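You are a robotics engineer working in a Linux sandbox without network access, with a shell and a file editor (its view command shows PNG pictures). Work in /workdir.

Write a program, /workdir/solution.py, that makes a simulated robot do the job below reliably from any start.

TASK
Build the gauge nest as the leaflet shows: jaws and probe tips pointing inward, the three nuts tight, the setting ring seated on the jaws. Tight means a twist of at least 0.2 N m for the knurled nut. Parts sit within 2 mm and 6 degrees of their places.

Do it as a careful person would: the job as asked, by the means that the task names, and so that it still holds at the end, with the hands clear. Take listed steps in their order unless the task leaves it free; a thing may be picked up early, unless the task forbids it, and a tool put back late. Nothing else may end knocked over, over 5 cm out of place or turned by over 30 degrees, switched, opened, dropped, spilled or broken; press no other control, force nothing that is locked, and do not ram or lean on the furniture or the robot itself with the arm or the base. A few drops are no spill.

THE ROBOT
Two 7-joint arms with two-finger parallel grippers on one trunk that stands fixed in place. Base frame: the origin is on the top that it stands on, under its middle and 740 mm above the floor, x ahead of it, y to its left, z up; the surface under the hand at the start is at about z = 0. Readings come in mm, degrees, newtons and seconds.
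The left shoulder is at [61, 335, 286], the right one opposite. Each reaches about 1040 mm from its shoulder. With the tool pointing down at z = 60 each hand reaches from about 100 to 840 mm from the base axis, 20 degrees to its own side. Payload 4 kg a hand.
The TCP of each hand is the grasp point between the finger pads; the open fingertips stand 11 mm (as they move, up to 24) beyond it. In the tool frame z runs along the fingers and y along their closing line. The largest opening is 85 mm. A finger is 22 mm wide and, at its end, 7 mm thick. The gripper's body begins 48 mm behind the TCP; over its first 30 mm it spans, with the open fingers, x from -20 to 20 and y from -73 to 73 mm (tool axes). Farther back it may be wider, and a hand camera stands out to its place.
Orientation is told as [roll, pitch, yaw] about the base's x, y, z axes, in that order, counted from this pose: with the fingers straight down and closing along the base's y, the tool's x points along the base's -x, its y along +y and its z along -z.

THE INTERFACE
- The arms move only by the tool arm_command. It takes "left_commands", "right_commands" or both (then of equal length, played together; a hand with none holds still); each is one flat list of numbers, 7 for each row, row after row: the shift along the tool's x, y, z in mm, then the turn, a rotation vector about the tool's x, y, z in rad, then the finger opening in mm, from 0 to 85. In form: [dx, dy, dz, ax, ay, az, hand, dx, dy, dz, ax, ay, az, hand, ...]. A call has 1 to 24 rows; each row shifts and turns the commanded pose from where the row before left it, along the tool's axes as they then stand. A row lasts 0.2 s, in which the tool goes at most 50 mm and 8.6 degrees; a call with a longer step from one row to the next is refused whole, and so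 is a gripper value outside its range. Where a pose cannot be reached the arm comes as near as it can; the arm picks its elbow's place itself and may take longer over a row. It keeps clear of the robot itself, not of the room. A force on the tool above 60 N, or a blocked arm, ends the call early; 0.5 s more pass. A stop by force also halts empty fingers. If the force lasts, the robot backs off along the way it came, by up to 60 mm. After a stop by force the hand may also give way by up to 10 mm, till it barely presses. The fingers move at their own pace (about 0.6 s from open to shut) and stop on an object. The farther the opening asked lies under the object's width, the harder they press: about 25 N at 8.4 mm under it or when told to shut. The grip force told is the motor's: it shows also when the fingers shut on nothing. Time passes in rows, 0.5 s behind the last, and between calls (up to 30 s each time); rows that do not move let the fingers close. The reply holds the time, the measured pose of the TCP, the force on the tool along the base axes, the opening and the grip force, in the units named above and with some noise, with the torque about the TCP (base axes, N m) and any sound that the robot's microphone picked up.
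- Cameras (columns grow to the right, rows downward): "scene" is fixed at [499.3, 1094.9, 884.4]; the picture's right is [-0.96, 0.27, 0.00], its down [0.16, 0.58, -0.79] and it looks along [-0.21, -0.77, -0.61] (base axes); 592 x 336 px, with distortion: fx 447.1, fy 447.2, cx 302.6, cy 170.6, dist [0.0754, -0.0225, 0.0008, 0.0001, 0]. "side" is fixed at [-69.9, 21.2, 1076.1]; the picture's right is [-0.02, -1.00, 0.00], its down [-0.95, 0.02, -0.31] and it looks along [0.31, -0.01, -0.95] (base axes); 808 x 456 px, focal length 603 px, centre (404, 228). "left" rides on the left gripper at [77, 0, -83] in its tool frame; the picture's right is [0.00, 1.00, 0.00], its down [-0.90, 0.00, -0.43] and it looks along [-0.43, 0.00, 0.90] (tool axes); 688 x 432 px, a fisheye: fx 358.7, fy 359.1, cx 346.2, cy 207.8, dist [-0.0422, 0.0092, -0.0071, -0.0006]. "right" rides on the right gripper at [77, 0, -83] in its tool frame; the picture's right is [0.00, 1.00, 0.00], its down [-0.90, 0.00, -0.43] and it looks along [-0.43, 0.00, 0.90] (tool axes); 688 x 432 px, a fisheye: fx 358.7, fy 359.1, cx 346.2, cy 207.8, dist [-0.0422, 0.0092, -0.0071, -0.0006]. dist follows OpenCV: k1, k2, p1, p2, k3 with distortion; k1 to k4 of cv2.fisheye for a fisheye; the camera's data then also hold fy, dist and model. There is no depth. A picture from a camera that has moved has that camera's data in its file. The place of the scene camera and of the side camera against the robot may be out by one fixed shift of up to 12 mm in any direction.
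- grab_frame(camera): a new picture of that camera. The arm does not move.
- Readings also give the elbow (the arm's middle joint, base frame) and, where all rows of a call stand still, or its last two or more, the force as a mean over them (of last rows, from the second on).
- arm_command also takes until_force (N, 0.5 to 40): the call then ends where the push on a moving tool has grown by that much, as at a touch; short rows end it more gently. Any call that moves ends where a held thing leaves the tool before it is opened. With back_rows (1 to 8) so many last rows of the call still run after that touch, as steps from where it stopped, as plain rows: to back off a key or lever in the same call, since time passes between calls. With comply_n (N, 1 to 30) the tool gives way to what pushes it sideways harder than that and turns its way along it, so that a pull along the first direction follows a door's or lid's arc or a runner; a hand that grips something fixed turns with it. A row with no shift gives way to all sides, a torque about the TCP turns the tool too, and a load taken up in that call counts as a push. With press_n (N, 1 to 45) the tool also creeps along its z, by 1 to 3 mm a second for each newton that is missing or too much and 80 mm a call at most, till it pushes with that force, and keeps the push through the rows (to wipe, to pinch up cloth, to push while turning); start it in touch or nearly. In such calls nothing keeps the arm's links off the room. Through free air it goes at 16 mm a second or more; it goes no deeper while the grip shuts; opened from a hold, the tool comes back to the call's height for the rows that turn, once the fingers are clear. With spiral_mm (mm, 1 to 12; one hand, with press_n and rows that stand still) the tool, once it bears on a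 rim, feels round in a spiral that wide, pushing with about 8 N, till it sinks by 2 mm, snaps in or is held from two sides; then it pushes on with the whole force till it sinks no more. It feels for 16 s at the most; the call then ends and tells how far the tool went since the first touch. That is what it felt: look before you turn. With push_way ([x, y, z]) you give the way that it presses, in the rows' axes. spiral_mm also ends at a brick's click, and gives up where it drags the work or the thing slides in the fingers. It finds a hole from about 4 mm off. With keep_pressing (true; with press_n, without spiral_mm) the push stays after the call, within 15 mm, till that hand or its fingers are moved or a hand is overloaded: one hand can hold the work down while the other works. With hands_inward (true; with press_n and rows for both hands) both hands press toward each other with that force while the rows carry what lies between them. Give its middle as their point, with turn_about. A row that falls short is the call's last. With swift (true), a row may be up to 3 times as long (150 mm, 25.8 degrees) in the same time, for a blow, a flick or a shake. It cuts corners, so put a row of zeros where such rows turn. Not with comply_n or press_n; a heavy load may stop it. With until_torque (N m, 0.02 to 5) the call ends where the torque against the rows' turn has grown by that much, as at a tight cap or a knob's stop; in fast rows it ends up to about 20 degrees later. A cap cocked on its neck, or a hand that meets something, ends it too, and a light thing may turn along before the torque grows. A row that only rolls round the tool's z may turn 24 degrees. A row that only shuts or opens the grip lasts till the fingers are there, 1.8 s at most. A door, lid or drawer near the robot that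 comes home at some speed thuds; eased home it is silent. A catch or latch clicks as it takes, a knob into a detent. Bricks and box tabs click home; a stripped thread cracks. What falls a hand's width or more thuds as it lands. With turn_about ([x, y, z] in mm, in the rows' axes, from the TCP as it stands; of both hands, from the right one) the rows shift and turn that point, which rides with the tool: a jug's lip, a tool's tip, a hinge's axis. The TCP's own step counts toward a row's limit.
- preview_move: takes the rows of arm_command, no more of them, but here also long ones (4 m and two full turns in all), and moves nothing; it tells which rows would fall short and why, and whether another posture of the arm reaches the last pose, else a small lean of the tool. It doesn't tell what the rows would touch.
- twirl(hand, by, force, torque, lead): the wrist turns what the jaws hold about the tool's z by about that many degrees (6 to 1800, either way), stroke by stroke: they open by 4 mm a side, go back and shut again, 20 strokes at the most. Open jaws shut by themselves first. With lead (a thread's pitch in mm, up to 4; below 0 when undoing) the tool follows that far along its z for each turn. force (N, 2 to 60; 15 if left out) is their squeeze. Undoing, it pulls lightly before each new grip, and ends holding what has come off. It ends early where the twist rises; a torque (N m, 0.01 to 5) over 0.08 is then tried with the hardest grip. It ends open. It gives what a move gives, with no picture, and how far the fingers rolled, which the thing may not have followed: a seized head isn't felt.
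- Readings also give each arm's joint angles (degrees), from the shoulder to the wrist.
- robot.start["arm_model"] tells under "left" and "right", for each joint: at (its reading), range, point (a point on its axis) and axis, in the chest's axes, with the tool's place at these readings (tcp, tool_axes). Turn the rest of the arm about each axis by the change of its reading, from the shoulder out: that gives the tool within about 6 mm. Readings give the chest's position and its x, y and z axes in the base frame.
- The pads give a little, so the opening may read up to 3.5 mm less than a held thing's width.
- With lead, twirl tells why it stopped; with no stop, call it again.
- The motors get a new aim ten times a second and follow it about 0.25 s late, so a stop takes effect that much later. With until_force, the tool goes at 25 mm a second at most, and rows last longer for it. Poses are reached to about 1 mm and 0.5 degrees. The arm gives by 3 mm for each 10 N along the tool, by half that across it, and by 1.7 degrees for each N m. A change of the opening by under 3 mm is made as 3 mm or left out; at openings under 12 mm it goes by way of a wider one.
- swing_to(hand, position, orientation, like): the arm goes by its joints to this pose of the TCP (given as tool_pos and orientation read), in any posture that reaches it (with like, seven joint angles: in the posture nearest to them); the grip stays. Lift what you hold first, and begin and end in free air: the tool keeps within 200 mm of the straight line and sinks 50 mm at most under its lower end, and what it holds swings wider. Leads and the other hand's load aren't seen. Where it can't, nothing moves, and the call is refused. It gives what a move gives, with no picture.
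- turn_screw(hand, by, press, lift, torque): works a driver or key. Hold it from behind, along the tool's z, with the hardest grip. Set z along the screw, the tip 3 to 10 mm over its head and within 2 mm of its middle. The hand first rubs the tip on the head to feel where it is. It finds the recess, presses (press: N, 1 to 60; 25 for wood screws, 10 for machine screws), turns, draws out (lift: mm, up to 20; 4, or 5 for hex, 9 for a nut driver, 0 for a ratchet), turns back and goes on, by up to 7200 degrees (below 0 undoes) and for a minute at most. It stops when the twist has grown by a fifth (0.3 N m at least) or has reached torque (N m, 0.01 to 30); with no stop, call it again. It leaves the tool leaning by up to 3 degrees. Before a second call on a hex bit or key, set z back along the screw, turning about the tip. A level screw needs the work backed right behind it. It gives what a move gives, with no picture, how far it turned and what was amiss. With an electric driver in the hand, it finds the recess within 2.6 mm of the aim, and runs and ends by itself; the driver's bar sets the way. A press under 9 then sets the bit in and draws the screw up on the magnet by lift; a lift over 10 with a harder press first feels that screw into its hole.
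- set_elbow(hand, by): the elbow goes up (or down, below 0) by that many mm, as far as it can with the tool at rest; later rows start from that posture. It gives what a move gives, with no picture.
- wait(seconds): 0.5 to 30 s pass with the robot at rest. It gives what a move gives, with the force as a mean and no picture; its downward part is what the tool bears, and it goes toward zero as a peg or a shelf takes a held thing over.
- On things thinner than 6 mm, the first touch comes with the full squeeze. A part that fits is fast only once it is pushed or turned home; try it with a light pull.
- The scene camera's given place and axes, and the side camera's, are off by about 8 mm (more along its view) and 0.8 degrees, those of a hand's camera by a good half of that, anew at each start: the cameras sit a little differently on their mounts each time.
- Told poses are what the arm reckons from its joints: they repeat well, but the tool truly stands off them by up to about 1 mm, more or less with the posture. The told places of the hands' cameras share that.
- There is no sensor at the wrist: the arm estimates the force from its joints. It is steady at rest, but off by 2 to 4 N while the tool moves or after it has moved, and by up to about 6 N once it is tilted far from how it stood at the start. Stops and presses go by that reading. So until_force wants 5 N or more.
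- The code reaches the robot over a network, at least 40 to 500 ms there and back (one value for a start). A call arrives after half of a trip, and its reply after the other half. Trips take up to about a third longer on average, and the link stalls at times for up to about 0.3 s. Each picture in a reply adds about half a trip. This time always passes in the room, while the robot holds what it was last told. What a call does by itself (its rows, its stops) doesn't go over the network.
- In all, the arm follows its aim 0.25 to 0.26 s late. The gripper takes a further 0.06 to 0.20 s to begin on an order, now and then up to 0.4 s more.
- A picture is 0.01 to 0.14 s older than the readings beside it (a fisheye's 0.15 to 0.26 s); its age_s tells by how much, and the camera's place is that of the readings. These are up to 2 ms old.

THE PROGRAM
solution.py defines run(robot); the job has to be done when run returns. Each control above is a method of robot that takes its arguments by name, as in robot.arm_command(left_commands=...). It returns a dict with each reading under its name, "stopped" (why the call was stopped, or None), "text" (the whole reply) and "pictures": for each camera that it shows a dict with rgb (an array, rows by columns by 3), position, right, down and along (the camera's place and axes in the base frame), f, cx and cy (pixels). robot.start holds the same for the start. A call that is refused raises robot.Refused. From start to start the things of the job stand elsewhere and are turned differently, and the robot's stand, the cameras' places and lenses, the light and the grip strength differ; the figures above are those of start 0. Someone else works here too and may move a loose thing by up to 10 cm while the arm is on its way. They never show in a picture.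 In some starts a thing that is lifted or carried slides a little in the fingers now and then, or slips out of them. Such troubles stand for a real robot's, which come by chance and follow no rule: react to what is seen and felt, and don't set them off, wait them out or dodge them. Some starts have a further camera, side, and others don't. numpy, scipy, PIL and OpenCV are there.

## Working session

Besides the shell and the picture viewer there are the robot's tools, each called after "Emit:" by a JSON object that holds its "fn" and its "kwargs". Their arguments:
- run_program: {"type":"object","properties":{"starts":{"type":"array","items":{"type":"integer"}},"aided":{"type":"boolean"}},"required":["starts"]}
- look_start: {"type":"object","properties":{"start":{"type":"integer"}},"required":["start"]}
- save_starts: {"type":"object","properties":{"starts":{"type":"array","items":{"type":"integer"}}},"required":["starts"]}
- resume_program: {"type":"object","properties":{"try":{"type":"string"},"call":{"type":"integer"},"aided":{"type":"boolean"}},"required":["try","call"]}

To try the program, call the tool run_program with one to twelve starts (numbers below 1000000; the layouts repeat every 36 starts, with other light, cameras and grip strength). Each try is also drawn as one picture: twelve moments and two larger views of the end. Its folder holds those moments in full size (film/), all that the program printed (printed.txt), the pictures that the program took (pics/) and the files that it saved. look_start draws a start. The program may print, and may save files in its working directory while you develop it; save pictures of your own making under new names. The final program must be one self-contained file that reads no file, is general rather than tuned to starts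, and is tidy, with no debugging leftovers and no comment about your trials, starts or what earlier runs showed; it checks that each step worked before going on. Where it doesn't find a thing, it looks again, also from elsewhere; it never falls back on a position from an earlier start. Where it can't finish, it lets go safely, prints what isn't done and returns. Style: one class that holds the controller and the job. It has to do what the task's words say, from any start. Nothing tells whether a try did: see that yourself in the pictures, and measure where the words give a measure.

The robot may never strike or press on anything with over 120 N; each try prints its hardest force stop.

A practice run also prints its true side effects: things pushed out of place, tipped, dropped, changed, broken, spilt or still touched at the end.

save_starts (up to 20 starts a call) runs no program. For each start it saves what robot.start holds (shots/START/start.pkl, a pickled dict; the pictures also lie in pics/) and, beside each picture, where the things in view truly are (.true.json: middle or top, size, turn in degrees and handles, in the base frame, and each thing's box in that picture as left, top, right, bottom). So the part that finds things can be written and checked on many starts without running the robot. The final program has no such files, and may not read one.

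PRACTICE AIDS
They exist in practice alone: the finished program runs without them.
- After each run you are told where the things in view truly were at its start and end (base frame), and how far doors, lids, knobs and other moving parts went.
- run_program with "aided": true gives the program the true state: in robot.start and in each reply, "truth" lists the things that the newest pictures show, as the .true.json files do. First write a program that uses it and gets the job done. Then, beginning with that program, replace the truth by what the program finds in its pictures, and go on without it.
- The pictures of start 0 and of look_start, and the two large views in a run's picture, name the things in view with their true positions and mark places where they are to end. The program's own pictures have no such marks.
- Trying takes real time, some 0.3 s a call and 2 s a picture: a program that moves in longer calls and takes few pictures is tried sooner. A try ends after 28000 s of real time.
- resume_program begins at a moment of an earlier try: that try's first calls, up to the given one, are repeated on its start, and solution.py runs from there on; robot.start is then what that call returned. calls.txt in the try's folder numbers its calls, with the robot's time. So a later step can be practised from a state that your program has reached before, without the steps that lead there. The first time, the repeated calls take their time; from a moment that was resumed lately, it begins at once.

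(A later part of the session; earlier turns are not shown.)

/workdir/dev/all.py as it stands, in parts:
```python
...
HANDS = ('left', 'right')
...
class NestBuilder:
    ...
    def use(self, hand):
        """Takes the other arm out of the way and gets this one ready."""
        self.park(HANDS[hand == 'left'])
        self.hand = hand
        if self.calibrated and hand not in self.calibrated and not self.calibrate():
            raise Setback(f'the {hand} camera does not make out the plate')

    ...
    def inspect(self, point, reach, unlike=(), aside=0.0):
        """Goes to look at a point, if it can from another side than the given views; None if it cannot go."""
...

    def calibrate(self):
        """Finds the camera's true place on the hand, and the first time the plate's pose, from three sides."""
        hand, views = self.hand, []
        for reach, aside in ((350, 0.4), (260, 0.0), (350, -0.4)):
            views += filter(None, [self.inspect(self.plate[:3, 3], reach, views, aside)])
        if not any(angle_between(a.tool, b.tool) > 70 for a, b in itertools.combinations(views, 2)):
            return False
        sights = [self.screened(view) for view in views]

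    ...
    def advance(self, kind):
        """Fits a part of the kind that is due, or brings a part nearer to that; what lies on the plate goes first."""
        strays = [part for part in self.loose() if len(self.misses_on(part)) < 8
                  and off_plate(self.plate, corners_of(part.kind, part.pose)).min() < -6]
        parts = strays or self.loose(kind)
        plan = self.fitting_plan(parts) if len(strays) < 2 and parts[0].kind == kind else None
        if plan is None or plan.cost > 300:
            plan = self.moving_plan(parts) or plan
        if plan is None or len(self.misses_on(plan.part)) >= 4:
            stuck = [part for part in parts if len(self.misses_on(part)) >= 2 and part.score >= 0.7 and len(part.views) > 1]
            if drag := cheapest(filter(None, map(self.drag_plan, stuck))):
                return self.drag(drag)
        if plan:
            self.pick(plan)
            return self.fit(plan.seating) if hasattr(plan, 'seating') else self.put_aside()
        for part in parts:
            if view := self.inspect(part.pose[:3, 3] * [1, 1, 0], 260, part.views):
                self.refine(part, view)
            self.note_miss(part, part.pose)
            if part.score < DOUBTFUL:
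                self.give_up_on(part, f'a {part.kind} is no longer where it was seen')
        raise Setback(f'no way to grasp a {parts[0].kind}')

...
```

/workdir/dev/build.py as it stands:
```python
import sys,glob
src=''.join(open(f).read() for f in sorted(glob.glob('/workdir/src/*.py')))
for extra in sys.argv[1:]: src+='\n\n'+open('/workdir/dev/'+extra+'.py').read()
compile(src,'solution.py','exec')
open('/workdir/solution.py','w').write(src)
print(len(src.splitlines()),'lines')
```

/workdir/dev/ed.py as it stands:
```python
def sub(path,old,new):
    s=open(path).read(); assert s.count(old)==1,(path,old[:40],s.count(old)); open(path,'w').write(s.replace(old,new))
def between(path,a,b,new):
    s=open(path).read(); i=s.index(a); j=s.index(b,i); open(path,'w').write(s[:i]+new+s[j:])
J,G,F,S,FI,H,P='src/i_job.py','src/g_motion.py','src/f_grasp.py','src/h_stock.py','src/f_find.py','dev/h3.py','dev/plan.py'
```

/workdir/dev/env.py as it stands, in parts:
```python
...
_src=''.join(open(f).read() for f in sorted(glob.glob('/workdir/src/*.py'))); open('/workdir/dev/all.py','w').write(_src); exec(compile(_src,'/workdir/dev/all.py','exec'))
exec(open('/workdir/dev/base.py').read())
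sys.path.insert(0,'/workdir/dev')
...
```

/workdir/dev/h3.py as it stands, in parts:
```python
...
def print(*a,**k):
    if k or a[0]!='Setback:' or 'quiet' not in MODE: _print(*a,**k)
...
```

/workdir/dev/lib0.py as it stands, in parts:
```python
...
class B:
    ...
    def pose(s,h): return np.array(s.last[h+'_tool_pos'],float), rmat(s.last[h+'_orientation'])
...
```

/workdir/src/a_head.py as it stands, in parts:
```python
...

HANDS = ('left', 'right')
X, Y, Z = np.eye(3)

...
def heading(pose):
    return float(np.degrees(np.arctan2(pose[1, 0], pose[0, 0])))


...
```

```bash
cd /workdir; cat src/c_vision.py src/d_arm.py
```

```text
# ---------------------------------------------------------------- pictures

def make_view(picture):
    """A picture with its camera; pose takes camera axes (right, down, along) to the base frame."""
    u, _, vt = np.linalg.svd(np.array([picture['right'], picture['down'], picture['along']], float).T)
    pose = shift(*picture['position'])
    pose[:3, :3] = u @ vt
    light = 255 * (np.asarray(picture['rgb'], np.float32) / 255) ** 1.4
    image = cv2.GaussianBlur(light, (0, 0), 0.7)
    return Record(image=image, light=image.mean(2), clipped=light.max(2) > 218, pose=pose,
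                  focal=np.array([picture['f'], picture.get('fy', picture['f'])]),
                  centre=np.array([picture['cx'], picture['cy']]),
                  dist=np.array(picture.get('dist', [0.0] * 5)), fisheye=picture.get('model') == 'fisheye', screens=[])


def lens_gain(view, t):
    k, t2 = view.dist, t * t
    return 1 + t2 * (k[0] + t2 * (k[1] + (t2 * (k[2] + t2 * k[3]) if view.fisheye else 0)))


def pixels(view, q):
    """Pixels of points given in the camera's axes; what the lens cannot see lands far outside."""
    r = np.maximum(np.hypot(q[..., 0], q[..., 1]), 1e-9)
    angle = np.arctan2(r, q[..., 2])
    t = angle if view.fisheye else np.tan(np.minimum(angle, 1.0))
    radius = np.where(angle < (1.2 if view.fisheye else 0.85), t * lens_gain(view, t), 9.0)
    return q[..., :2] * (radius / r)[..., None] * view.focal + view.centre


def project(view, points):
    return pixels(view, carry(inverse(view.pose), points))


def on_level(view, px, z):
    """Where the rays of these pixels meet the level z."""
    m = (np.asarray(px, float) - view.centre) / view.focal
    t = radius = np.maximum(np.linalg.norm(m, axis=-1), 1e-9)
    for _ in range(6):
        t = radius / lens_gain(view, np.minimum(t, 1.3))
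    angle = t if view.fisheye else np.arctan(t)
    ray = np.concatenate([m * (np.sin(angle) / radius)[..., None], np.cos(angle)[..., None]], -1)
    ray = ray @ view.pose[:3, :3].T
    return view.pose[:3, 3] + ray * ((z - view.pose[2, 3]) / np.minimum(ray[..., 2], -1e-3))[..., None]


def in_picture(view, px, margin=4):
    height, width = view.image.shape[:2]
    inside = (px >= margin).all(-1) & (px[..., 0] < width - margin) & (px[..., 1] < height - margin)
    if view.fisheye:
        inside &= np.linalg.norm((px - view.centre) / view.focal, axis=-1) < 0.93
    return inside


def sample(image, px):
    flat = np.asarray(px, np.float32).reshape(-1, 2)
    padded = np.pad(flat, ((0, -len(flat) % 512 + 512), (0, 0))).reshape(-1, 512, 2)
    values = cv2.remap(image, padded, None, cv2.INTER_LINEAR, borderMode=cv2.BORDER_REPLICATE)
    return values.reshape(-1, *image.shape[2:])[:len(flat)].reshape(px.shape[:-1] + image.shape[2:])


def hidden(points, eye, solids):
    """Which points a convex solid hides from the eye."""
    out = np.zeros(len(points), bool)
    for solid in solids:
        depth = points @ solid[:, :3].T + solid[:, 3]
        slope = (eye @ solid[:, :3].T + solid[:, 3]) - depth
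        cross = -depth / np.where(np.abs(slope) < 1e-9, 1e-9, slope)
        enter = np.where(slope < 0, cross, 0.0).max(1)
        leave = np.where(slope >= 0, cross, 1.0).min(1)
        out |= np.maximum(enter, 0.0) < np.minimum(leave, 1.0)
    return out


def moved_solids(pose, solids):
    back = inverse(pose)
    return [solid @ back for solid in solids]


def contour(shape, eye):
    """Points and directions on the shape's edges and on the flanks of its round rods, seen from eye."""
    points, tangents = [shape.points], [shape.tangents]
    for start, axis, radius, stations in shape.rods:
        across = eye - start - axis * ((eye - start) @ axis)
        lean = min(radius / max(np.linalg.norm(across), 1e-6), 1.0)
        across = unit(across)
        for side in (-1, 1):
            flank = radius * (lean * across + side * np.sqrt(1 - lean ** 2) * np.cross(axis, across))
            points.append(start + flank + stations[:, None] * axis)
            tangents.append(np.tile(axis, (len(stations), 1)))
    return np.vstack(points), np.vstack(tangents)


def seen_edges(view, shape, pose):
    """The visible contour of a shape at a pose: indices, points, pixels and pixel normals."""
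    to_camera = inverse(view.pose) @ pose
    eye = inverse(to_camera)[:3, 3]
    points, tangents = contour(shape, eye)
    q = carry(to_camera, points)
    px = pixels(view, q)
    along = pixels(view, q + 0.1 * tangents @ to_camera[:3, :3].T) - px
    scale = 0.1 * view.focal[0] / np.linalg.norm(q, axis=1)
    own = np.flatnonzero((np.linalg.norm(along, axis=1) > 0.25 * scale) & ~hidden(points, eye, shape.solids))
    index = own[in_picture(view, px[own])]
    index = index[~hidden(carry(pose, points[index]), view.pose[:3, 3], view.screens)]
    return Record(index=index, points=points[index], px=px[index], share=len(index) / max(len(own), 1),
                  normals=unit(along[index])[:, ::-1] * [1, -1])


def match_edges(view, px, normals, reach):
    """For each pixel: how far along its normal the best image edge lies, and how strong that is."""
    steps = np.arange(-reach - 1.0, reach + 1.01, 0.5)
    sideways = normals[:, ::-1] * [1, -1]
    line = px[:, None] + steps[None, :, None] * normals[:, None]
    profile = sum(sample(view.image, line + k * sideways[:, None]) for k in (-1.2, 0, 1.2)) / 3
    slope = np.linalg.norm(profile[:, 2:] - profile[:, :-2], axis=2)
    slope *= 80 / (12 + profile.mean((1, 2)))[:, None]
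    before, here, after = slope[:, :-2], slope[:, 1:-1], slope[:, 2:]
    steps = steps[2:-2]
    worth = np.sqrt(here) * np.exp(-0.5 * (steps / (0.7 * reach)) ** 2) * (here >= before) * (here >= after)
    rows, best = np.arange(len(px)), worth.argmax(1)
    a, b, c = before[rows, best], here[rows, best], after[rows, best]
    offset = steps[best] + 0.25 * np.clip((a - c) / np.minimum(a - 2 * b + c, -1e-6), -1, 1)
    return offset, np.where(worth[rows, best] > 0, b, 0.0)


def edge_support(view, shape, pose):
    """The share of a shape's visible edges that the picture bears out."""
    edges = seen_edges(view, shape, pose)
    if len(edges.px) < 12:
        return 0.0
    offset, strength = match_edges(view, edges.px, edges.normals, 2)
    return float(np.mean(ramp(strength, 2, 10) * (np.abs(offset) < 1.2)))


def fit_edges(scene, spread, reaches=(6, 4, 3, 2, 2)):
    """Fits parameters so that model edges fall on image edges.

    scene(x) lists (view, shape, pose); x starts at zero, and spread says how far it is expected to go.
    Gives x, and the share of the visible model edges that the pictures bear out.
    """
    x, weak = np.zeros(len(spread)), 1.0 / np.square(spread)
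    support = 0.0
    for reach in reaches:
        sights = scene(x)
        edges = [seen_edges(*sight) for sight in sights]
        if sum(len(e.px) for e in edges) < 12:
            return x, 0.0

        def drift(sights_now):
            out = []
            for (view, shape, pose), e in zip(sights_now, edges):
                to_camera = inverse(view.pose) @ pose
                points = contour(shape, inverse(to_camera)[:3, 3])[0][e.index]
                out.append(((pixels(view, carry(to_camera, points)) - e.px) * e.normals).sum(1))
            return np.concatenate(out)

        matches = [match_edges(sight[0], e.px, e.normals, reach) for sight, e in zip(sights, edges) if len(e.px)]
        offset, strength = (np.concatenate(part) for part in zip(*matches))
        jacobian = np.column_stack([drift(scene(x + 1e-3 * d)) / 1e-3 for d in np.eye(len(x))])
        trust = ramp(strength, 2, 10)
        step = np.zeros(len(x))
        for width in (0.6, 0.4, 0.3, 0.25):
            weight = trust / (1 + ((offset - jacobian @ step) / (width * reach)) ** 2) ** 2
            normal = jacobian.T @ (jacobian * weight[:, None]) + np.diag(weak)
            step = np.linalg.solve(normal, jacobian.T @ (weight * offset) - weak * x)
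        x = x + step
        support = float(np.mean(trust * (np.abs(offset - jacobian @ step) < 1.0)))
    return x, support


# ---------------------------------------------------------------- arms

def joint_frames(arm, joints):
    """For rows of joint angles: the motion of each link from the model's own posture (n x 7 x 4 x 4)."""
    angles = np.radians(np.atleast_2d(joints) - arm.at)
    spins = Rotation.from_rotvec((angles[..., None] * arm.axes).reshape(-1, 3)).as_matrix().reshape(-1, 7, 3, 3)
    frames = np.zeros((len(angles), 7, 4, 4))
    frames[..., :3, :3], frames[..., 3, 3] = spins, 1
    frames[..., :3, 3] = arm.points - (spins @ arm.points[..., None])[..., 0]
    for k in range(1, 7):
        frames[:, k] = frames[:, k - 1] @ frames[:, k]
    return frames


def joint_places(arm, frames):
    return (frames[..., :3, :3] @ arm.points[..., None])[..., 0] + frames[..., :3, 3]


def make_arm(model, chest, tool):
    """The arm's joints, told at the posture where all angles are zero and it stands straight up."""
    told = Record(at=np.array(model['at']), axes=unit(np.array(model['axis'])), tool=tool,
                  points=np.array(model['point']) + chest)
    frames = joint_frames(told, np.zeros(7))[0]
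    points = joint_places(told, frames)
    axes = (frames[:, :3, :3] @ told.axes[..., None])[..., 0]
    arm = Record(at=np.zeros(7), axes=axes, points=points, tool=frames[6] @ tool, limits=np.array(model['range']),
                 signs=np.sign(axes[np.arange(7), [2, 1, 2, 1, 2, 1, 2]]),
                 shoulder=np.array([*points[0, :2], points[1, 2]]),
                 upper=points[3, 2] - points[1, 2], fore=points[5, 2] - points[3, 2])
    arm.wrist = carry(inverse(arm.tool), points[5])
    return arm


def tool_at(arm, joints):
    return joint_frames(arm, joints)[:, 6] @ arm.tool


def settle(arm, joints, goals, rounds=4):
    """The postures next to these that put the tool at the goals, and whether they do."""
    for _ in range(rounds):
        frames = joint_frames(arm, joints)
        tools = frames[:, 6] @ arm.tool
        twist = Rotation.from_matrix(goals[..., :3, :3] @ tools[:, :3, :3].transpose(0, 2, 1)).as_rotvec()
        error = np.hstack([goals[..., :3, 3] - tools[:, :3, 3], 200 * twist])
        axes = (frames[..., :3, :3] @ arm.axes[..., None])[..., 0]
        jacobian = np.concatenate([np.cross(axes, tools[:, None, :3, 3] - joint_places(arm, frames)), 200 * axes], 2)
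        gram = jacobian.transpose(0, 2, 1) @ jacobian + 25 * np.eye(6)
        joints = joints + np.degrees(jacobian @ np.linalg.solve(gram, error[..., None]))[..., 0]
    return joints, np.linalg.norm(error, axis=1) < 1.0


def joint_room(arm, joints):
    """Degrees left to the nearest joint limit; the elbow's count fourfold, as the reach hangs on them."""
    return (np.minimum(joints - arm.limits[:, 0], arm.limits[:, 1] - joints) * [1, 1, 1, 4, 1, 1, 1]).min(-1)


def postures(arm, tool, swivels=(0, -15, 15, -30, 30, -50, 50, -72, 72)):
    """Elbow-up postures that reach a tool pose, and how far each swivels the elbow from straight up."""
    line = carry(tool, arm.wrist) - arm.shoulder
    span = np.linalg.norm(line)
    bend = np.degrees(np.arccos(np.clip((span ** 2 - arm.upper ** 2 - arm.fore ** 2) / (2 * arm.upper * arm.fore), -1, 1)))
    if not 14 < bend < arm.limits[3, 1]:
        return np.zeros((0, 7)), np.zeros(0)
    ahead, along = line / span, (arm.upper ** 2 - arm.fore ** 2 + span ** 2) / (2 * span)
    up, found = unit(Z - ahead * ahead[2]), []
    for swivel in swivels:
        upper = along * ahead + np.sqrt(arm.upper ** 2 - along ** 2) * (turn(ahead, swivel)[:3, :3] @ up)
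        sign = 1 if upper[:2] @ line[:2] > 0 else -1
        pan = np.degrees(np.arctan2(sign * upper[1], sign * upper[0]))
        lean = sign * np.degrees(np.arccos(upper[2] / arm.upper))
        frame = turn(Z, pan) @ turn(Y, lean)
        fore = frame[:3, :3].T @ (line - upper)
        roll = np.degrees(np.arctan2(fore[1], fore[0]))
        rest = ((frame @ turn(Z, roll) @ turn(Y, bend))[:3, :3].T @ tool[:3, :3]) @ arm.tool[:3, :3].T
        for side in (1, -1):
            wrist = np.degrees([np.arctan2(side * rest[1, 2], side * rest[0, 2]), side * np.arccos(np.clip(rest[2, 2], -1, 1)),
                                np.arctan2(side * rest[2, 1], -side * rest[2, 0])])
            if abs(wrist[0]) < 125 and pan * np.sign(arm.shoulder[1]) > -135:
                found.append([*(np.array([pan, lean, roll, bend, *wrist]) * arm.signs), swivel])
    found = np.array(found)
    joints, reached = settle(arm, found[:, :7], tool)
    good = reached & (joint_room(arm, joints) > 3)
    return joints[good], found[good, 7]


def aloofness(arm, joints):
    """How far the wrist and the elbow keep back from the front and out to the arm's own side."""
    places = joint_places(arm, joint_frames(arm, joints)) - arm.shoulder
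    return (places[:, 5] + places[:, 3]) @ np.array([-0.7, np.sign(arm.shoulder[1]), 0])


# Balls (x, y, z, radius) that cover the hand with its camera and the wrist, in tool axes.
HAND_BALLS = np.array([(0, 0, -88, 42), (0, 0, -125, 46), (0, 0, -165, 48), (0, 0, -205, 48), (0, 0, -245, 50),
                       (0, 0, -280, 52), (86, 0, -98, 30), (55, 0, -120, 24), (55, -26, -162, 28),
                       (55, 26, -162, 28), (0, -38, -66, 27), (0, 38, -66, 27)], float)


def body_balls(arm, joints, opening, load=0):
    """Centres (n x m x 3) and radii of balls that cover the arm, and how many of the first belong to the hand.

    With no opening the fingers are left out; load is the radius of a part between them.
    """
    hand = HAND_BALLS
    if opening is not None:
        half, tip = opening / 2, tip_reach(opening)
        fingers = [(0, side * y, z, r) for side in (-1, 1)
                   for y, z, r in ((half + 4, tip - 10, 13), (half + 8, tip - 28, 14), (half + 15, tip - 50, 23))]
        hand = np.vstack([hand, fingers, (0, 0, tip - 10, load)])
    frames = joint_frames(arm, joints)
    places, tools = joint_places(arm, frames), frames[:, 6] @ arm.tool
    shares = np.linspace(0, 1, 8)[:, None]
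    centres = [hand[:, :3] @ tools[:, :3, :3].transpose(0, 2, 1) + tools[:, None, :3, 3],
               places[:, None, 5] + shares[:-1] * (places[:, None, 3] - places[:, None, 5]),
               places[:, None, 3] + shares[:-1] * (places[:, None, 1] - places[:, None, 3])]
    radii = [hand[:, 3], [58, 52, 48, 48, 48, 50, 56], [70, 60, 54, 54, 54, 54, 60]]
    return np.concatenate(centres, 1), np.concatenate(radii), len(hand)


def off_segment(points, a, b):
    a, line = np.asarray(a, float), np.asarray(b, float) - a
    share = np.clip(((points - a) * line).sum(-1) / (line * line).sum(-1), 0, 1)
    return np.linalg.norm(points - a - share[..., None] * line, axis=-1)


def off_solid(points, solid):
    """A lower bound of the distance from a convex solid; below zero inside it."""
    return (points @ solid[:, :3].T + solid[:, 3]).max(-1)


TRUNK_BAR = solid_of(box_corners((-120, 78), (-29, 29), (85, 120)), 0)
TRUNK_FOOT = solid_of(np.vstack([circle((0, 0, z), Z, 52, np.arange(12) / 12)[0] for z in (-5, 90)]), 0)


def off_trunk(points):
    mast = off_segment(points, (-10, 0, 110), (-175, 0, 890)) - 22
    head = off_segment(points, (-172, -60, 896), (-172, 60, 896)) - 60
    return np.minimum.reduce([mast, head, off_solid(points, TRUNK_BAR), off_solid(points, TRUNK_FOOT)])
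```

```bash
cd /workdir; python3 - <<'E'
exec(open('dev/ed.py').read())
sub(G,'''    def calibrate(self):''','''    def examine(self, point, reach, unlike):
        """Goes to look at a point with the hand in use, or else with the other one; None if neither can go."""
        if view := self.inspect(point, reach, unlike):
            return view
        self.use(HANDS[self.hand == 'left'])
        return self.inspect(point, reach, unlike)

    def calibrate(self):''')
sub(J,'''if view := self.inspect(part.pose[:3, 3] * [1, 1, 0], 260, part.views):''','''if view := self.examine(part.pose[:3, 3] * [1, 1, 0], 260, part.views):''')
E
grep -n "HANDS\[self.hand == 'left'\]\|HANDS\[hand == 'left'\]\|\* \[1, 1, 0\]" src/*.py | wc -l; grep -n "heading(" src/*.py
```

```text
17
src/a_head.py:64:def heading(pose):
```

```bash
cd /workdir; python3 - <<'E'
import re,glob
exec(open('dev/ed.py').read())
sub('src/a_head.py','''def heading(pose):
    return float(np.degrees(np.arctan2(pose[1, 0], pose[0, 0])))
''','''def foot_of(pose):
    """The point of the bench under a pose."""
    return pose[:3, 3] * [1, 1, 0]
''')
sub('src/a_head.py',"HANDS = ('left', 'right')\n","HANDS, OTHER = ('left', 'right'), {'left': 'right', 'right': 'left'}\n")
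open('dev/base.py','a').write('''def heading(pose):
    return float(np.degrees(np.arctan2(pose[1, 0], pose[0, 0])))
''')
for f in glob.glob('src/[b-i]*.py'):
    s=open(f).read()
    s=s.replace("HANDS[self.hand == 'left']","OTHER[self.hand]").replace("HANDS[hand == 'left']","OTHER[hand]")
    s=re.sub(r"((?:self\.aim\[hand\])|(?:[a-z.]+))\[:3, 3\] \* \[1, 1, 0\]",r"foot_of(\1)",s)
    open(f,'w').write(s)
E
grep -n "foot_of\|\* \[1, 1, 0\]\|OTHER" src/*.py | cut -c1-170; grep -ln "heading(" dev/*.py
```

```text
src/a_head.py:17:HANDS, OTHER = ('left', 'right'), {'left': 'right', 'right': 'left'}
src/a_head.py:64:def foot_of(pose):
src/a_head.py:66:    return pose[:3, 3] * [1, 1, 0]
src/f_grasp.py:153:        end = middle_of(kind, pose) * [1, 1, 0] + line
src/g_motion.py:52:            self.lost_at, self.reviewed = foot_of(self.aim[hand]), False
src/g_motion.py:132:        self.park(OTHER[hand])
src/g_motion.py:141:        arm, other = self.arms[hand], OTHER[hand]
src/g_motion.py:150:            gaps[:, near] = np.minimum(gaps[:, near], off_segment(centres[:, near], top * [1, 1, 0], top) - 58)
src/g_motion.py:190:        inward = (arm.shoulder - tools[:, :3, 3]) * [1, 1, 0]
src/g_motion.py:252:        self.use(OTHER[self.hand])
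src/h_stock.py:67:            if find.kind in self.missing(SURE) and (closer := self.inspect(foot_of(find.pose), 260, find.views)):
src/h_stock.py:153:        for hand in (self.hand, OTHER[self.hand]):
src/h_stock.py:200:        self.lost_at = foot_of(part.pose)
src/i_job.py:41:        for hand in (self.hand, OTHER[self.hand]):
src/i_job.py:78:        free &= np.linalg.norm(points - foot_of(part.pose), axis=-1) > 30
src/i_job.py:148:        self.lost_at, self.reviewed = (plan.part.pose[:3, 3] + line / 2) * [1, 1, 0], False
src/i_job.py:163:            self.lost_at = self.lost_at if doubted else foot_of(part.pose)
src/i_job.py:301:        hold, hands = FITS['nut'].holds[0].hold, (self.hand, OTHER[self.hand])
src/i_job.py:309:        hold = shift(*plan.place[:3, :3].T @ unit(foot_of(plan.place)) * 6 + 1.5 * Z) @ hold
src/i_job.py:355:            if view := self.examine(foot_of(part.pose), 260, part.views):
dev/all.py
dev/base.py
dev/h2.py
dev/h3.py
dev/plan.py
dev/t3.py
dev/t4.py
```

```bash
cd /workdir; echo "quiet" > dev/mode.txt; : > dev/resume.txt; python3 dev/build.py base h3; cat > dev/check.py <<'E'
# judge a run from the truth told after it: usage check.py run_dir...
import sys,os
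for r in sys.argv[1:]: print(r,os.listdir('/workdir/runs/'+r))
E
python3 dev/check.py 031_start73; cat runs/031_start73/printed.txt
```

```text
2225 lines
031_start73 ['log.txt', 'film', 'calls.txt', 'solution.py', 'vw', 'printed.txt', 'pics', 'st', 'film.png']
The gauge nest is built.
```

Emit:
{"fn": "run_program", "kwargs": {"starts": [78,79,80,81,82,83,84,85,86,87]}}

```text
start 78: the program ran to its end; ended at 1363 s after 663 calls; force stops 0; side effects: none; picture: runs/032_start78/film.png
truly, at the start (base frame, mm): stepped jaw middle [343.0, 345.0, 12.0], turned -6.0 degrees; probe cradle middle [419.0, -27.0, 18.0], turned -48.0 degrees; gauge probe middle [483.0, -35.0, 7.0], turned 88.0 degrees; stepped jaw middle [471.0, 277.0, 12.0], turned -24.0 degrees; probe cradle middle [361.0, -169.0, 18.0], turned -11.0 degrees; gauge probe middle [383.0, -323.0, 7.0], turned -16.0 degrees; stepped jaw middle [454.0, 84.0, 12.0], turned -9.0 degrees; probe cradle middle [243.0, -97.0, 18.0], turned 156.0 degrees; gauge probe middle [457.0, -195.0, 7.0], turned -137.0 degrees; setting ring middle [189.0, 62.0, 13.0], turned -152.0 degrees; knurled nut middle [152.0, -178.0, 7.0], turned -129.0 degrees; knurled nut middle [503.0, -288.0, 7.0], turned 123.0 degrees; knurled nut middle [343.0, -54.0, 7.0], turned -83.0 degrees; rubber boot middle [393.0, 478.0, 35.0], turned 180.0 degrees; steel ball middle [297.0, 467.0, 16.0], turned 180.0 degrees; steel ball middle [297.0, 503.0, 16.0], turned 180.0 degrees
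truly, at the end (base frame, mm): stepped jaw middle [390.0, 162.0, 24.0], turned 0.0 degrees; probe cradle middle [377.0, 95.0, 30.0], turned -60.0 degrees; gauge probe middle [378.0, 231.0, 39.0], turned 59.0 degrees; stepped jaw middle [312.0, 117.0, 24.0], turned -120.0 degrees; probe cradle middle [377.0, 230.0, 30.0], turned 59.0 degrees; gauge probe middle [258.0, 161.0, 39.0], turned -180.0 degrees; stepped jaw middle [312.0, 207.0, 24.0], turned 120.0 degrees; probe cradle middle [260.0, 162.0, 30.0], turned -180.0 degrees; gauge probe middle [378.0, 93.0, 39.0], turned -60.0 degrees; setting ring middle [338.0, 162.0, 39.0], turned -167.0 degrees; knurled nut middle [402.0, 162.0, 33.0], turned -154.0 degrees; knurled nut middle [306.0, 217.0, 33.0], turned 176.0 degrees; knurled nut middle [306.0, 106.0, 33.0], turned -94.0 degrees; outer race middle [263.0, 860.0, 13.0], turned -78.0 degrees; probe rest middle [293.0, -232.0, 11.0], turned -90.0 degrees; dust plug middle [313.0, 945.0, 15.0], turned 180.0 degrees
The gauge nest is built.

start 79: the program ran to its end; ended at 2259 s after 1030 calls; force stops 0; side effects: none; picture: runs/032_start79/film.png
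truly, at the start (base frame, mm): stepped jaw middle [400.0, -404.0, 12.0], turned 142.0 degrees; probe cradle middle [331.0, -454.0, 18.0], turned 33.0 degrees; gauge probe middle [334.0, -532.0, 7.0], turned 38.0 degrees; stepped jaw middle [254.0, -124.0, 12.0], turned -167.0 degrees; probe cradle middle [326.0, -367.0, 18.0], turned 126.0 degrees; gauge probe middle [157.0, -342.0, 7.0], turned -78.0 degrees; stepped jaw middle [74.0, -121.0, 12.0], turned -148.0 degrees; probe cradle middle [415.0, -574.0, 18.0], turned -143.0 degrees; gauge probe middle [183.0, -762.0, 7.0], turned -109.0 degrees; setting ring middle [230.0, -475.0, 13.0], turned 8.0 degrees; knurled nut middle [404.0, -650.0, 7.0], turned 101.0 degrees; knurled nut middle [417.0, -494.0, 7.0], turned 78.0 degrees; knurled nut middle [402.0, -775.0, 7.0], turned 90.0 degrees; leaflet middle [560.0, -304.0, 133.0], turned -90.0 degrees; probe rest middle [243.0, -632.0, 11.0], turned -90.0 degrees; leaflet middle [537.0, 250.0, 133.0], turned -90.0 degrees
truly, at the end (base frame, mm): stepped jaw middle [340.0, -238.0, 24.0], turned 1.0 degrees; probe cradle middle [327.0, -171.0, 30.0], turned 60.0 degrees; gauge probe middle [328.0, -169.0, 39.0], turned 60.0 degrees; stepped jaw middle [262.0, -193.0, 24.0], turned 120.0 degrees; probe cradle middle [210.0, -238.0, 30.0], turned 0.0 degrees; gauge probe middle [327.0, -306.0, 39.0], turned -60.0 degrees; stepped jaw middle [262.0, -284.0, 24.0], turned -120.0 degrees; probe cradle middle [327.0, -305.0, 30.0], turned -60.0 degrees; gauge probe middle [209.0, -238.0, 39.0], turned -180.0 degrees; setting ring middle [289.0, -238.0, 39.0], turned 8.0 degrees; knurled nut middle [256.0, -183.0, 33.0], turned 125.0 degrees; knurled nut middle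 [256.0, -294.0, 33.0], turned 71.0 degrees; knurled nut middle [352.0, -238.0, 33.0], turned 161.0 degrees; leaflet middle [537.0, 250.0, 133.0], turned -90.0 degrees; inner race middle [350.0, 375.0, 17.0], turned -70.0 degrees; cage ring middle [353.0, 287.0, 6.0], turned 180.0 degrees
The gauge nest is built.

start 80: the program ran to its end; ended at 1389 s after 733 calls; force stops 0; side effects: none; picture: runs/032_start80/film.png
truly, at the start (base frame, mm): stepped jaw middle [341.0, 6.0, 12.0], turned -26.0 degrees; probe cradle middle [423.0, -661.0, 18.0], turned -124.0 degrees; gauge probe middle [283.0, -345.0, 7.0], turned 12.0 degrees; stepped jaw middle [512.0, -64.0, 12.0], turned -128.0 degrees; probe cradle middle [343.0, -498.0, 18.0], turned 41.0 degrees; gauge probe middle [153.0, -720.0, 7.0], turned -62.0 degrees; stepped jaw middle [159.0, -75.0, 12.0], turned -44.0 degrees; probe cradle middle [412.0, -333.0, 18.0], turned -108.0 degrees; gauge probe middle [359.0, -689.0, 7.0], turned -97.0 degrees; setting ring middle [194.0, -494.0, 13.0], turned -7.0 degrees; knurled nut middle [460.0, -392.0, 7.0], turned -23.0 degrees; knurled nut middle [375.0, -398.0, 7.0], turned -142.0 degrees; knurled nut middle [215.0, -298.0, 7.0], turned 81.0 degrees; rubber boot middle [393.0, 128.0, 35.0], turned -180.0 degrees; steel ball middle [297.0, 117.0, 16.0], turned -180.0 degrees; steel ball middle [263.0, 117.0, 16.0], turned -180.0 degrees
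truly, at the end (base frame, mm): stepped jaw middle [312.0, -233.0, 24.0], turned -120.0 degrees; probe cradle middle [377.0, -120.0, 30.0], turned -121.0 degrees; gauge probe middle [378.0, -257.0, 39.0], turned -60.0 degrees; stepped jaw middle [312.0, -143.0, 24.0], turned 120.0 degrees; probe cradle middle [260.0, -188.0, 30.0], turned 180.0 degrees; gauge probe middle [258.0, -188.0, 39.0], turned 180.0 degrees; stepped jaw middle [390.0, -188.0, 24.0], turned 0.0 degrees; probe cradle middle [377.0, -255.0, 30.0], turned -60.0 degrees; gauge probe middle [378.0, -119.0, 39.0], turned 59.0 degrees; setting ring middle [338.0, -189.0, 39.0], turned 68.0 degrees; knurled nut middle [306.0, -133.0, 33.0], turned -48.0 degrees; knurled nut middle [402.0, -188.0, 33.0], turned -138.0 degrees; knurled nut middle [306.0, -243.0, 33.0], turned 42.0 degrees; cage ring middle [403.0, 337.0, 6.0], turned -180.0 degrees; inner race middle [400.0, 425.0, 17.0], turned -70.0 degrees; leaflet middle [587.0, 300.0, 133.0], turned -90.0 degrees
The gauge nest is built.

start 81: the program ran to its end; ended at 1264 s after 666 calls; force stops 0; side effects: none; picture: runs/032_start81/film.png
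truly, at the start (base frame, mm): stepped jaw middle [95.0, -146.0, 12.0], turned -31.0 degrees; probe cradle middle [422.0, -555.0, 18.0], turned 171.0 degrees; gauge probe middle [178.0, -364.0, 7.0], turned -6.0 degrees; stepped jaw middle [467.0, -258.0, 12.0], turned -116.0 degrees; probe cradle middle [163.0, -632.0, 18.0], turned 174.0 degrees; gauge probe middle [437.0, -419.0, 7.0], turned 79.0 degrees; stepped jaw middle [460.0, -21.0, 12.0], turned -83.0 degrees; probe cradle middle [386.0, -322.0, 18.0], turned 25.0 degrees; gauge probe middle [170.0, -552.0, 7.0], turned 125.0 degrees; setting ring middle [331.0, -437.0, 13.0], turned -116.0 degrees; knurled nut middle [415.0, -658.0, 7.0], turned 74.0 degrees; knurled nut middle [315.0, -310.0, 7.0], turned 136.0 degrees; knurled nut middle [275.0, -732.0, 7.0], turned 34.0 degrees; leaflet middle [633.0, -223.0, 133.0], turned -90.0 degrees; rubber boot middle [393.0, 128.0, 35.0], turned -180.0 degrees; probe rest middle [293.0, -582.0, 11.0], turned -90.0 degrees
truly, at the end (base frame, mm): stepped jaw middle [312.0, -143.0, 24.0], turned 120.0 degrees; probe cradle middle [260.0, -188.0, 30.0], turned -180.0 degrees; gauge probe middle [379.0, -119.0, 39.0], turned 59.0 degrees; stepped jaw middle [312.0, -233.0, 24.0], turned -120.0 degrees; probe cradle middle [377.0, -120.0, 30.0], turned -121.0 degrees; gauge probe middle [259.0, -188.0, 39.0], turned -180.0 degrees; stepped jaw middle [390.0, -188.0, 24.0], turned 0.0 degrees; probe cradle middle [377.0, -255.0, 30.0], turned 120.0 degrees; gauge probe middle [378.0, -256.0, 39.0], turned -60.0 degrees; setting ring middle [338.0, -188.0, 39.0], turned -56.0 degrees; knurled nut middle [306.0, -243.0, 33.0], turned 72.0 degrees; knurled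 nut middle [402.0, -188.0, 33.0], turned 29.0 degrees; knurled nut middle [306.0, -133.0, 33.0], turned 47.0 degrees; cage ring middle [403.0, 337.0, 6.0], turned -180.0 degrees; leaflet middle [587.0, 300.0, 133.0], turned -90.0 degrees; rubber boot middle [393.0, 128.0, 35.0], turned -180.0 degrees
The gauge nest is built.

start 82: the program ran to its end; ended at 1509 s after 682 calls; force stops 0; side effects: none; picture: runs/032_start82/film.png
truly, at the start (base frame, mm): stepped jaw middle [474.0, 442.0, 12.0], turned -101.0 degrees; probe cradle middle [416.0, -358.0, 18.0], turned 1.0 degrees; gauge probe middle [147.0, -43.0, 7.0], turned 19.0 degrees; stepped jaw middle [266.0, 347.0, 12.0], turned -46.0 degrees; probe cradle middle [205.0, 43.0, 18.0], turned -81.0 degrees; gauge probe middle [276.0, 46.0, 7.0], turned -30.0 degrees; stepped jaw middle [472.0, 119.0, 12.0], turned 161.0 degrees; probe cradle middle [569.0, -178.0, 18.0], turned 165.0 degrees; gauge probe middle [415.0, -135.0, 7.0], turned 26.0 degrees; setting ring middle [371.0, 60.0, 13.0], turned 8.0 degrees; knurled nut middle [65.0, -104.0, 7.0], turned 61.0 degrees; knurled nut middle [465.0, 27.0, 7.0], turned 125.0 degrees; knurled nut middle [254.0, -70.0, 7.0], turned 72.0 degrees; leaflet middle [587.0, 700.0, 133.0], turned -90.0 degrees; rubber boot middle [393.0, 528.0, 35.0], turned 180.0 degrees; leaflet middle [622.0, 86.0, 133.0], turned -91.0 degrees
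truly, at the end (base frame, mm): stepped jaw middle [391.0, 212.0, 24.0], turned 0.0 degrees; probe cradle middle [260.0, 212.0, 30.0], turned -180.0 degrees; gauge probe middle [258.0, 211.0, 39.0], turned -180.0 degrees; stepped jaw middle [312.0, 167.0, 24.0], turned -120.0 degrees; probe cradle middle [377.0, 280.0, 30.0], turned -120.0 degrees; gauge probe middle [378.0, 282.0, 39.0], turned 60.0 degrees; stepped jaw middle [312.0, 258.0, 24.0], turned 120.0 degrees; probe cradle middle [377.0, 145.0, 30.0], turned -60.0 degrees; gauge probe middle [378.0, 144.0, 39.0], turned -60.0 degrees; setting ring middle [339.0, 212.0, 39.0], turned 83.0 degrees; knurled nut middle [306.0, 267.0, 33.0], turned 64.0 degrees; knurled nut middle [402.0, 212.0, 33.0], turned 39.0 degrees; knurled nut middle [306.0, 156.0, 33.0], turned 30.0 degrees; probe rest middle [293.0, -182.0, 11.0], turned -90.0 degrees; outer race middle [263.0, 910.0, 13.0], turned -78.0 degrees; steel ball middle [229.0, 553.0, 16.0], turned 180.0 degrees
The gauge nest is built.

start 83: the program ran to its end; ended at 1212 s after 671 calls; force stops 0; side effects: none; picture: runs/032_start83/film.png
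truly, at the start (base frame, mm): stepped jaw middle [224.0, -398.0, 12.0], turned -151.0 degrees; probe cradle middle [601.0, -867.0, 18.0], turned 94.0 degrees; gauge probe middle [250.0, -971.0, 7.0], turned -83.0 degrees; stepped jaw middle [363.0, -339.0, 12.0], turned 82.0 degrees; probe cradle middle [482.0, -915.0, 18.0], turned -64.0 degrees; gauge probe middle [323.0, -645.0, 7.0], turned -95.0 degrees; stepped jaw middle [355.0, -273.0, 12.0], turned -22.0 degrees; probe cradle middle [394.0, -749.0, 18.0], turned -35.0 degrees; gauge probe middle [177.0, -614.0, 7.0], turned -49.0 degrees; setting ring middle [175.0, -715.0, 13.0], turned 92.0 degrees; knurled nut middle [492.0, -996.0, 7.0], turned 106.0 degrees; knurled nut middle [388.0, -664.0, 7.0], turned -145.0 degrees; knurled nut middle [489.0, -848.0, 7.0], turned 57.0 degrees; leaflet middle [587.0, 0.0, 133.0], turned -90.0 degrees; probe rest middle [293.0, -882.0, 11.0], turned -90.0 degrees; rubber boot middle [393.0, -172.0, 35.0], turned 180.0 degrees
truly, at the end (base frame, mm): stepped jaw middle [391.0, -488.0, 24.0], turned 0.0 degrees; probe cradle middle [260.0, -488.0, 30.0], turned -180.0 degrees; gauge probe middle [257.0, -489.0, 39.0], turned -180.0 degrees; stepped jaw middle [311.0, -443.0, 24.0], turned 121.0 degrees; probe cradle middle [377.0, -420.0, 30.0], turned 60.0 degrees; gauge probe middle [377.0, -557.0, 39.0], turned -60.0 degrees; stepped jaw middle [312.0, -533.0, 24.0], turned -120.0 degrees; probe cradle middle [377.0, -556.0, 30.0], turned -60.0 degrees; gauge probe middle [378.0, -419.0, 39.0], turned 60.0 degrees; setting ring middle [338.0, -488.0, 39.0], turned 122.0 degrees; knurled nut middle [306.0, -544.0, 33.0], turned 46.0 degrees; knurled nut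 middle [402.0, -488.0, 33.0], turned -160.0 degrees; knurled nut middle [306.0, -433.0, 33.0], turned 11.0 degrees; dust plug middle [313.0, 295.0, 15.0], turned 180.0 degrees; ball cage middle [368.0, 210.0, 9.0], turned -98.0 degrees; outer race middle [263.0, 210.0, 13.0], turned -78.0 degrees
The gauge nest is built.

start 84: the program ran to its end; ended at 1769 s after 874 calls; force stops 0; side effects: none; picture: runs/032_start84/film.png
truly, at the start (base frame, mm): stepped jaw middle [479.0, 192.0, 12.0], turned 37.0 degrees; probe cradle middle [411.0, -128.0, 18.0], turned 17.0 degrees; gauge probe middle [477.0, -309.0, 7.0], turned -65.0 degrees; stepped jaw middle [463.0, 73.0, 12.0], turned -72.0 degrees; probe cradle middle [236.0, 28.0, 18.0], turned -91.0 degrees; gauge probe middle [127.0, -178.0, 7.0], turned 38.0 degrees; stepped jaw middle [398.0, 70.0, 12.0], turned -151.0 degrees; probe cradle middle [582.0, -182.0, 18.0], turned 80.0 degrees; gauge probe middle [471.0, -11.0, 7.0], turned 67.0 degrees; setting ring middle [137.0, 14.0, 13.0], turned -149.0 degrees; knurled nut middle [321.0, -390.0, 7.0], turned 143.0 degrees; knurled nut middle [282.0, -250.0, 7.0], turned 10.0 degrees; knurled nut middle [425.0, -212.0, 7.0], turned 29.0 degrees; leaflet middle [623.0, 112.0, 133.0], turned -91.0 degrees; probe rest middle [293.0, -182.0, 11.0], turned -90.0 degrees; rubber boot middle [393.0, 528.0, 35.0], turned 180.0 degrees
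truly, at the end (base frame, mm): stepped jaw middle [312.0, 166.0, 24.0], turned -120.0 degrees; probe cradle middle [377.0, 145.0, 30.0], turned 120.0 degrees; gauge probe middle [259.0, 212.0, 39.0], turned -180.0 degrees; stepped jaw middle [390.0, 212.0, 24.0], turned 0.0 degrees; probe cradle middle [377.0, 280.0, 30.0], turned -120.0 degrees; gauge probe middle [378.0, 144.0, 39.0], turned -60.0 degrees; stepped jaw middle [312.0, 257.0, 24.0], turned 120.0 degrees; probe cradle middle [260.0, 212.0, 30.0], turned -180.0 degrees; gauge probe middle [379.0, 281.0, 39.0], turned 60.0 degrees; setting ring middle [338.0, 211.0, 39.0], turned -119.0 degrees; knurled nut middle [306.0, 267.0, 33.0], turned -167.0 degrees; knurled nut middle [402.0, 212.0, 33.0], turned -82.0 degrees; knurled nut middle [306.0, 156.0, 33.0], turned 49.0 degrees; probe rest middle [293.0, -182.0, 11.0], turned -90.0 degrees; outer race middle [263.0, 910.0, 13.0], turned -78.0 degrees; steel ball middle [229.0, 517.0, 16.0], turned 180.0 degrees
The gauge nest is built.

start 85: the program ran to its end; ended at 1539 s after 705 calls; force stops 0; side effects: none; picture: runs/032_start85/film.png
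truly, at the start (base frame, mm): stepped jaw middle [391.0, 270.0, 12.0], turned -79.0 degrees; probe cradle middle [539.0, -292.0, 18.0], turned 164.0 degrees; gauge probe middle [256.0, 15.0, 12.0], turned -120.0 degrees; stepped jaw middle [436.0, -31.0, 12.0], turned 17.0 degrees; probe cradle middle [264.0, -450.0, 18.0], turned -148.0 degrees; gauge probe middle [99.0, -163.0, 7.0], turned -79.0 degrees; stepped jaw middle [440.0, 34.0, 12.0], turned -141.0 degrees; probe cradle middle [393.0, -470.0, 18.0], turned -171.0 degrees; gauge probe middle [158.0, -51.0, 7.0], turned -80.0 degrees; setting ring middle [390.0, -151.0, 13.0], turned 144.0 degrees; knurled nut middle [464.0, -317.0, 7.0], turned 59.0 degrees; knurled nut middle [135.0, -369.0, 7.0], turned -22.0 degrees; knurled nut middle [407.0, -269.0, 7.0], turned 37.0 degrees; leaflet middle [593.0, -32.0, 133.0], turned -87.0 degrees; probe rest middle [293.0, -282.0, 11.0], turned -90.0 degrees; rubber boot middle [393.0, 428.0, 35.0], turned 180.0 degrees
truly, at the end (base frame, mm): stepped jaw middle [312.0, 66.0, 24.0], turned -120.0 degrees; probe cradle middle [377.0, 179.0, 30.0], turned -120.0 degrees; gauge probe middle [378.0, 43.0, 39.0], turned -60.0 degrees; stepped jaw middle [312.0, 158.0, 24.0], turned 120.0 degrees; probe cradle middle [260.0, 112.0, 30.0], turned 0.0 degrees; gauge probe middle [378.0, 180.0, 39.0], turned 60.0 degrees; stepped jaw middle [390.0, 112.0, 24.0], turned 0.0 degrees; probe cradle middle [377.0, 44.0, 30.0], turned 120.0 degrees; gauge probe middle [258.0, 112.0, 39.0], turned -180.0 degrees; setting ring middle [338.0, 112.0, 39.0], turned 174.0 degrees; knurled nut middle [402.0, 112.0, 33.0], turned 76.0 degrees; knurled nut middle [306.0,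 56.0, 33.0], turned -96.0 degrees; knurled nut middle [306.0, 167.0, 33.0], turned -8.0 degrees; outer race middle [263.0, 810.0, 13.0], turned -78.0 degrees; probe rest middle [293.0, -282.0, 11.0], turned -90.0 degrees; steel ball middle [229.0, 453.0, 16.0], turned 180.0 degrees
The gauge nest is built.

start 86: the program ran to its end; ended at 1481 s after 673 calls; force stops 0; side effects: none; picture: runs/032_start86/film.png
truly, at the start (base frame, mm): stepped jaw middle [81.0, 86.0, 12.0], turned -105.0 degrees; probe cradle middle [413.0, -244.0, 18.0], turned 177.0 degrees; gauge probe middle [177.0, -48.0, 7.0], turned 93.0 degrees; stepped jaw middle [216.0, 182.0, 12.0], turned 81.0 degrees; probe cradle middle [512.0, -485.0, 18.0], turned -60.0 degrees; gauge probe middle [170.0, -123.0, 7.0], turned 33.0 degrees; stepped jaw middle [461.0, 232.0, 12.0], turned 112.0 degrees; probe cradle middle [329.0, -154.0, 18.0], turned 155.0 degrees; gauge probe middle [467.0, -186.0, 7.0], turned -143.0 degrees; setting ring middle [266.0, -422.0, 13.0], turned -102.0 degrees; knurled nut middle [421.0, -337.0, 7.0], turned -119.0 degrees; knurled nut middle [181.0, -331.0, 7.0], turned -8.0 degrees; knurled nut middle [409.0, -478.0, 7.0], turned -72.0 degrees; leaflet middle [619.0, -77.0, 133.0], turned -91.0 degrees; rubber boot middle [393.0, 378.0, 35.0], turned 180.0 degrees; probe rest middle [293.0, -332.0, 11.0], turned -90.0 degrees
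truly, at the end (base frame, mm): stepped jaw middle [312.0, 17.0, 24.0], turned -120.0 degrees; probe cradle middle [377.0, -5.0, 30.0], turned -60.0 degrees; gauge probe middle [378.0, 131.0, 39.0], turned 60.0 degrees; stepped jaw middle [391.0, 62.0, 24.0], turned 0.0 degrees; probe cradle middle [377.0, 129.0, 30.0], turned 60.0 degrees; gauge probe middle [258.0, 62.0, 39.0], turned -180.0 degrees; stepped jaw middle [312.0, 108.0, 24.0], turned 120.0 degrees; probe cradle middle [260.0, 62.0, 30.0], turned -180.0 degrees; gauge probe middle [377.0, -7.0, 39.0], turned -60.0 degrees; setting ring middle [338.0, 62.0, 39.0], turned -57.0 degrees; knurled nut middle [306.0, 6.0, 33.0], turned -91.0 degrees; knurled nut middle [306.0, 117.0, 33.0], turned 35.0 degrees; knurled nut middle [402.0, 62.0, 33.0], turned -75.0 degrees; steel ball middle [263.0, 403.0, 16.0], turned 180.0 degrees; steel ball middle [229.0, 403.0, 16.0], turned 180.0 degrees; steel ball middle [297.0, 403.0, 16.0], turned 180.0 degrees
The gauge nest is built.

start 87: the program ran to its end; ended at 1684 s after 1046 calls; force stops 0; side effects: none; picture: runs/032_start87/film.png
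truly, at the start (base frame, mm): stepped jaw middle [486.0, -199.0, 12.0], turned 108.0 degrees; probe cradle middle [337.0, -418.0, 18.0], turned 154.0 degrees; gauge probe middle [268.0, -489.0, 7.0], turned 126.0 degrees; stepped jaw middle [165.0, -259.0, 12.0], turned -27.0 degrees; probe cradle middle [236.0, -831.0, 18.0], turned -27.0 degrees; gauge probe middle [451.0, -444.0, 7.0], turned -102.0 degrees; stepped jaw middle [447.0, -82.0, 12.0], turned 151.0 degrees; probe cradle middle [383.0, -550.0, 18.0], turned 66.0 degrees; gauge probe middle [87.0, -506.0, 7.0], turned -93.0 degrees; setting ring middle [384.0, -823.0, 13.0], turned -37.0 degrees; knurled nut middle [26.0, -628.0, 7.0], turned -99.0 degrees; knurled nut middle [409.0, -663.0, 7.0], turned -39.0 degrees; knurled nut middle [434.0, -574.0, 7.0], turned -74.0 degrees; leaflet middle [631.0, -372.0, 133.0], turned -91.0 degrees; rubber boot middle [393.0, 28.0, 35.0], turned 180.0 degrees; steel ball middle [297.0, 17.0, 16.0], turned 180.0 degrees
truly, at the end (base frame, mm): stepped jaw middle [312.0, -243.0, 24.0], turned 120.0 degrees; probe cradle middle [377.0, -220.0, 30.0], turned 59.0 degrees; gauge probe middle [378.0, -218.0, 39.0], turned 59.0 degrees; stepped jaw middle [312.0, -334.0, 24.0], turned -121.0 degrees; probe cradle middle [260.0, -288.0, 30.0], turned -180.0 degrees; gauge probe middle [377.0, -357.0, 39.0], turned -60.0 degrees; stepped jaw middle [390.0, -288.0, 24.0], turned 0.0 degrees; probe cradle middle [377.0, -356.0, 30.0], turned 120.0 degrees; gauge probe middle [259.0, -289.0, 39.0], turned -180.0 degrees; setting ring middle [337.0, -288.0, 39.0], turned -8.0 degrees; knurled nut middle [306.0, -344.0, 33.0], turned 53.0 degrees; knurled nut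 middle [402.0, -288.0, 33.0], turned -33.0 degrees; knurled nut middle [306.0, -233.0, 33.0], turned -84.0 degrees; probe rest middle [293.0, -682.0, 11.0], turned -90.0 degrees
The gauge nest is built.
```

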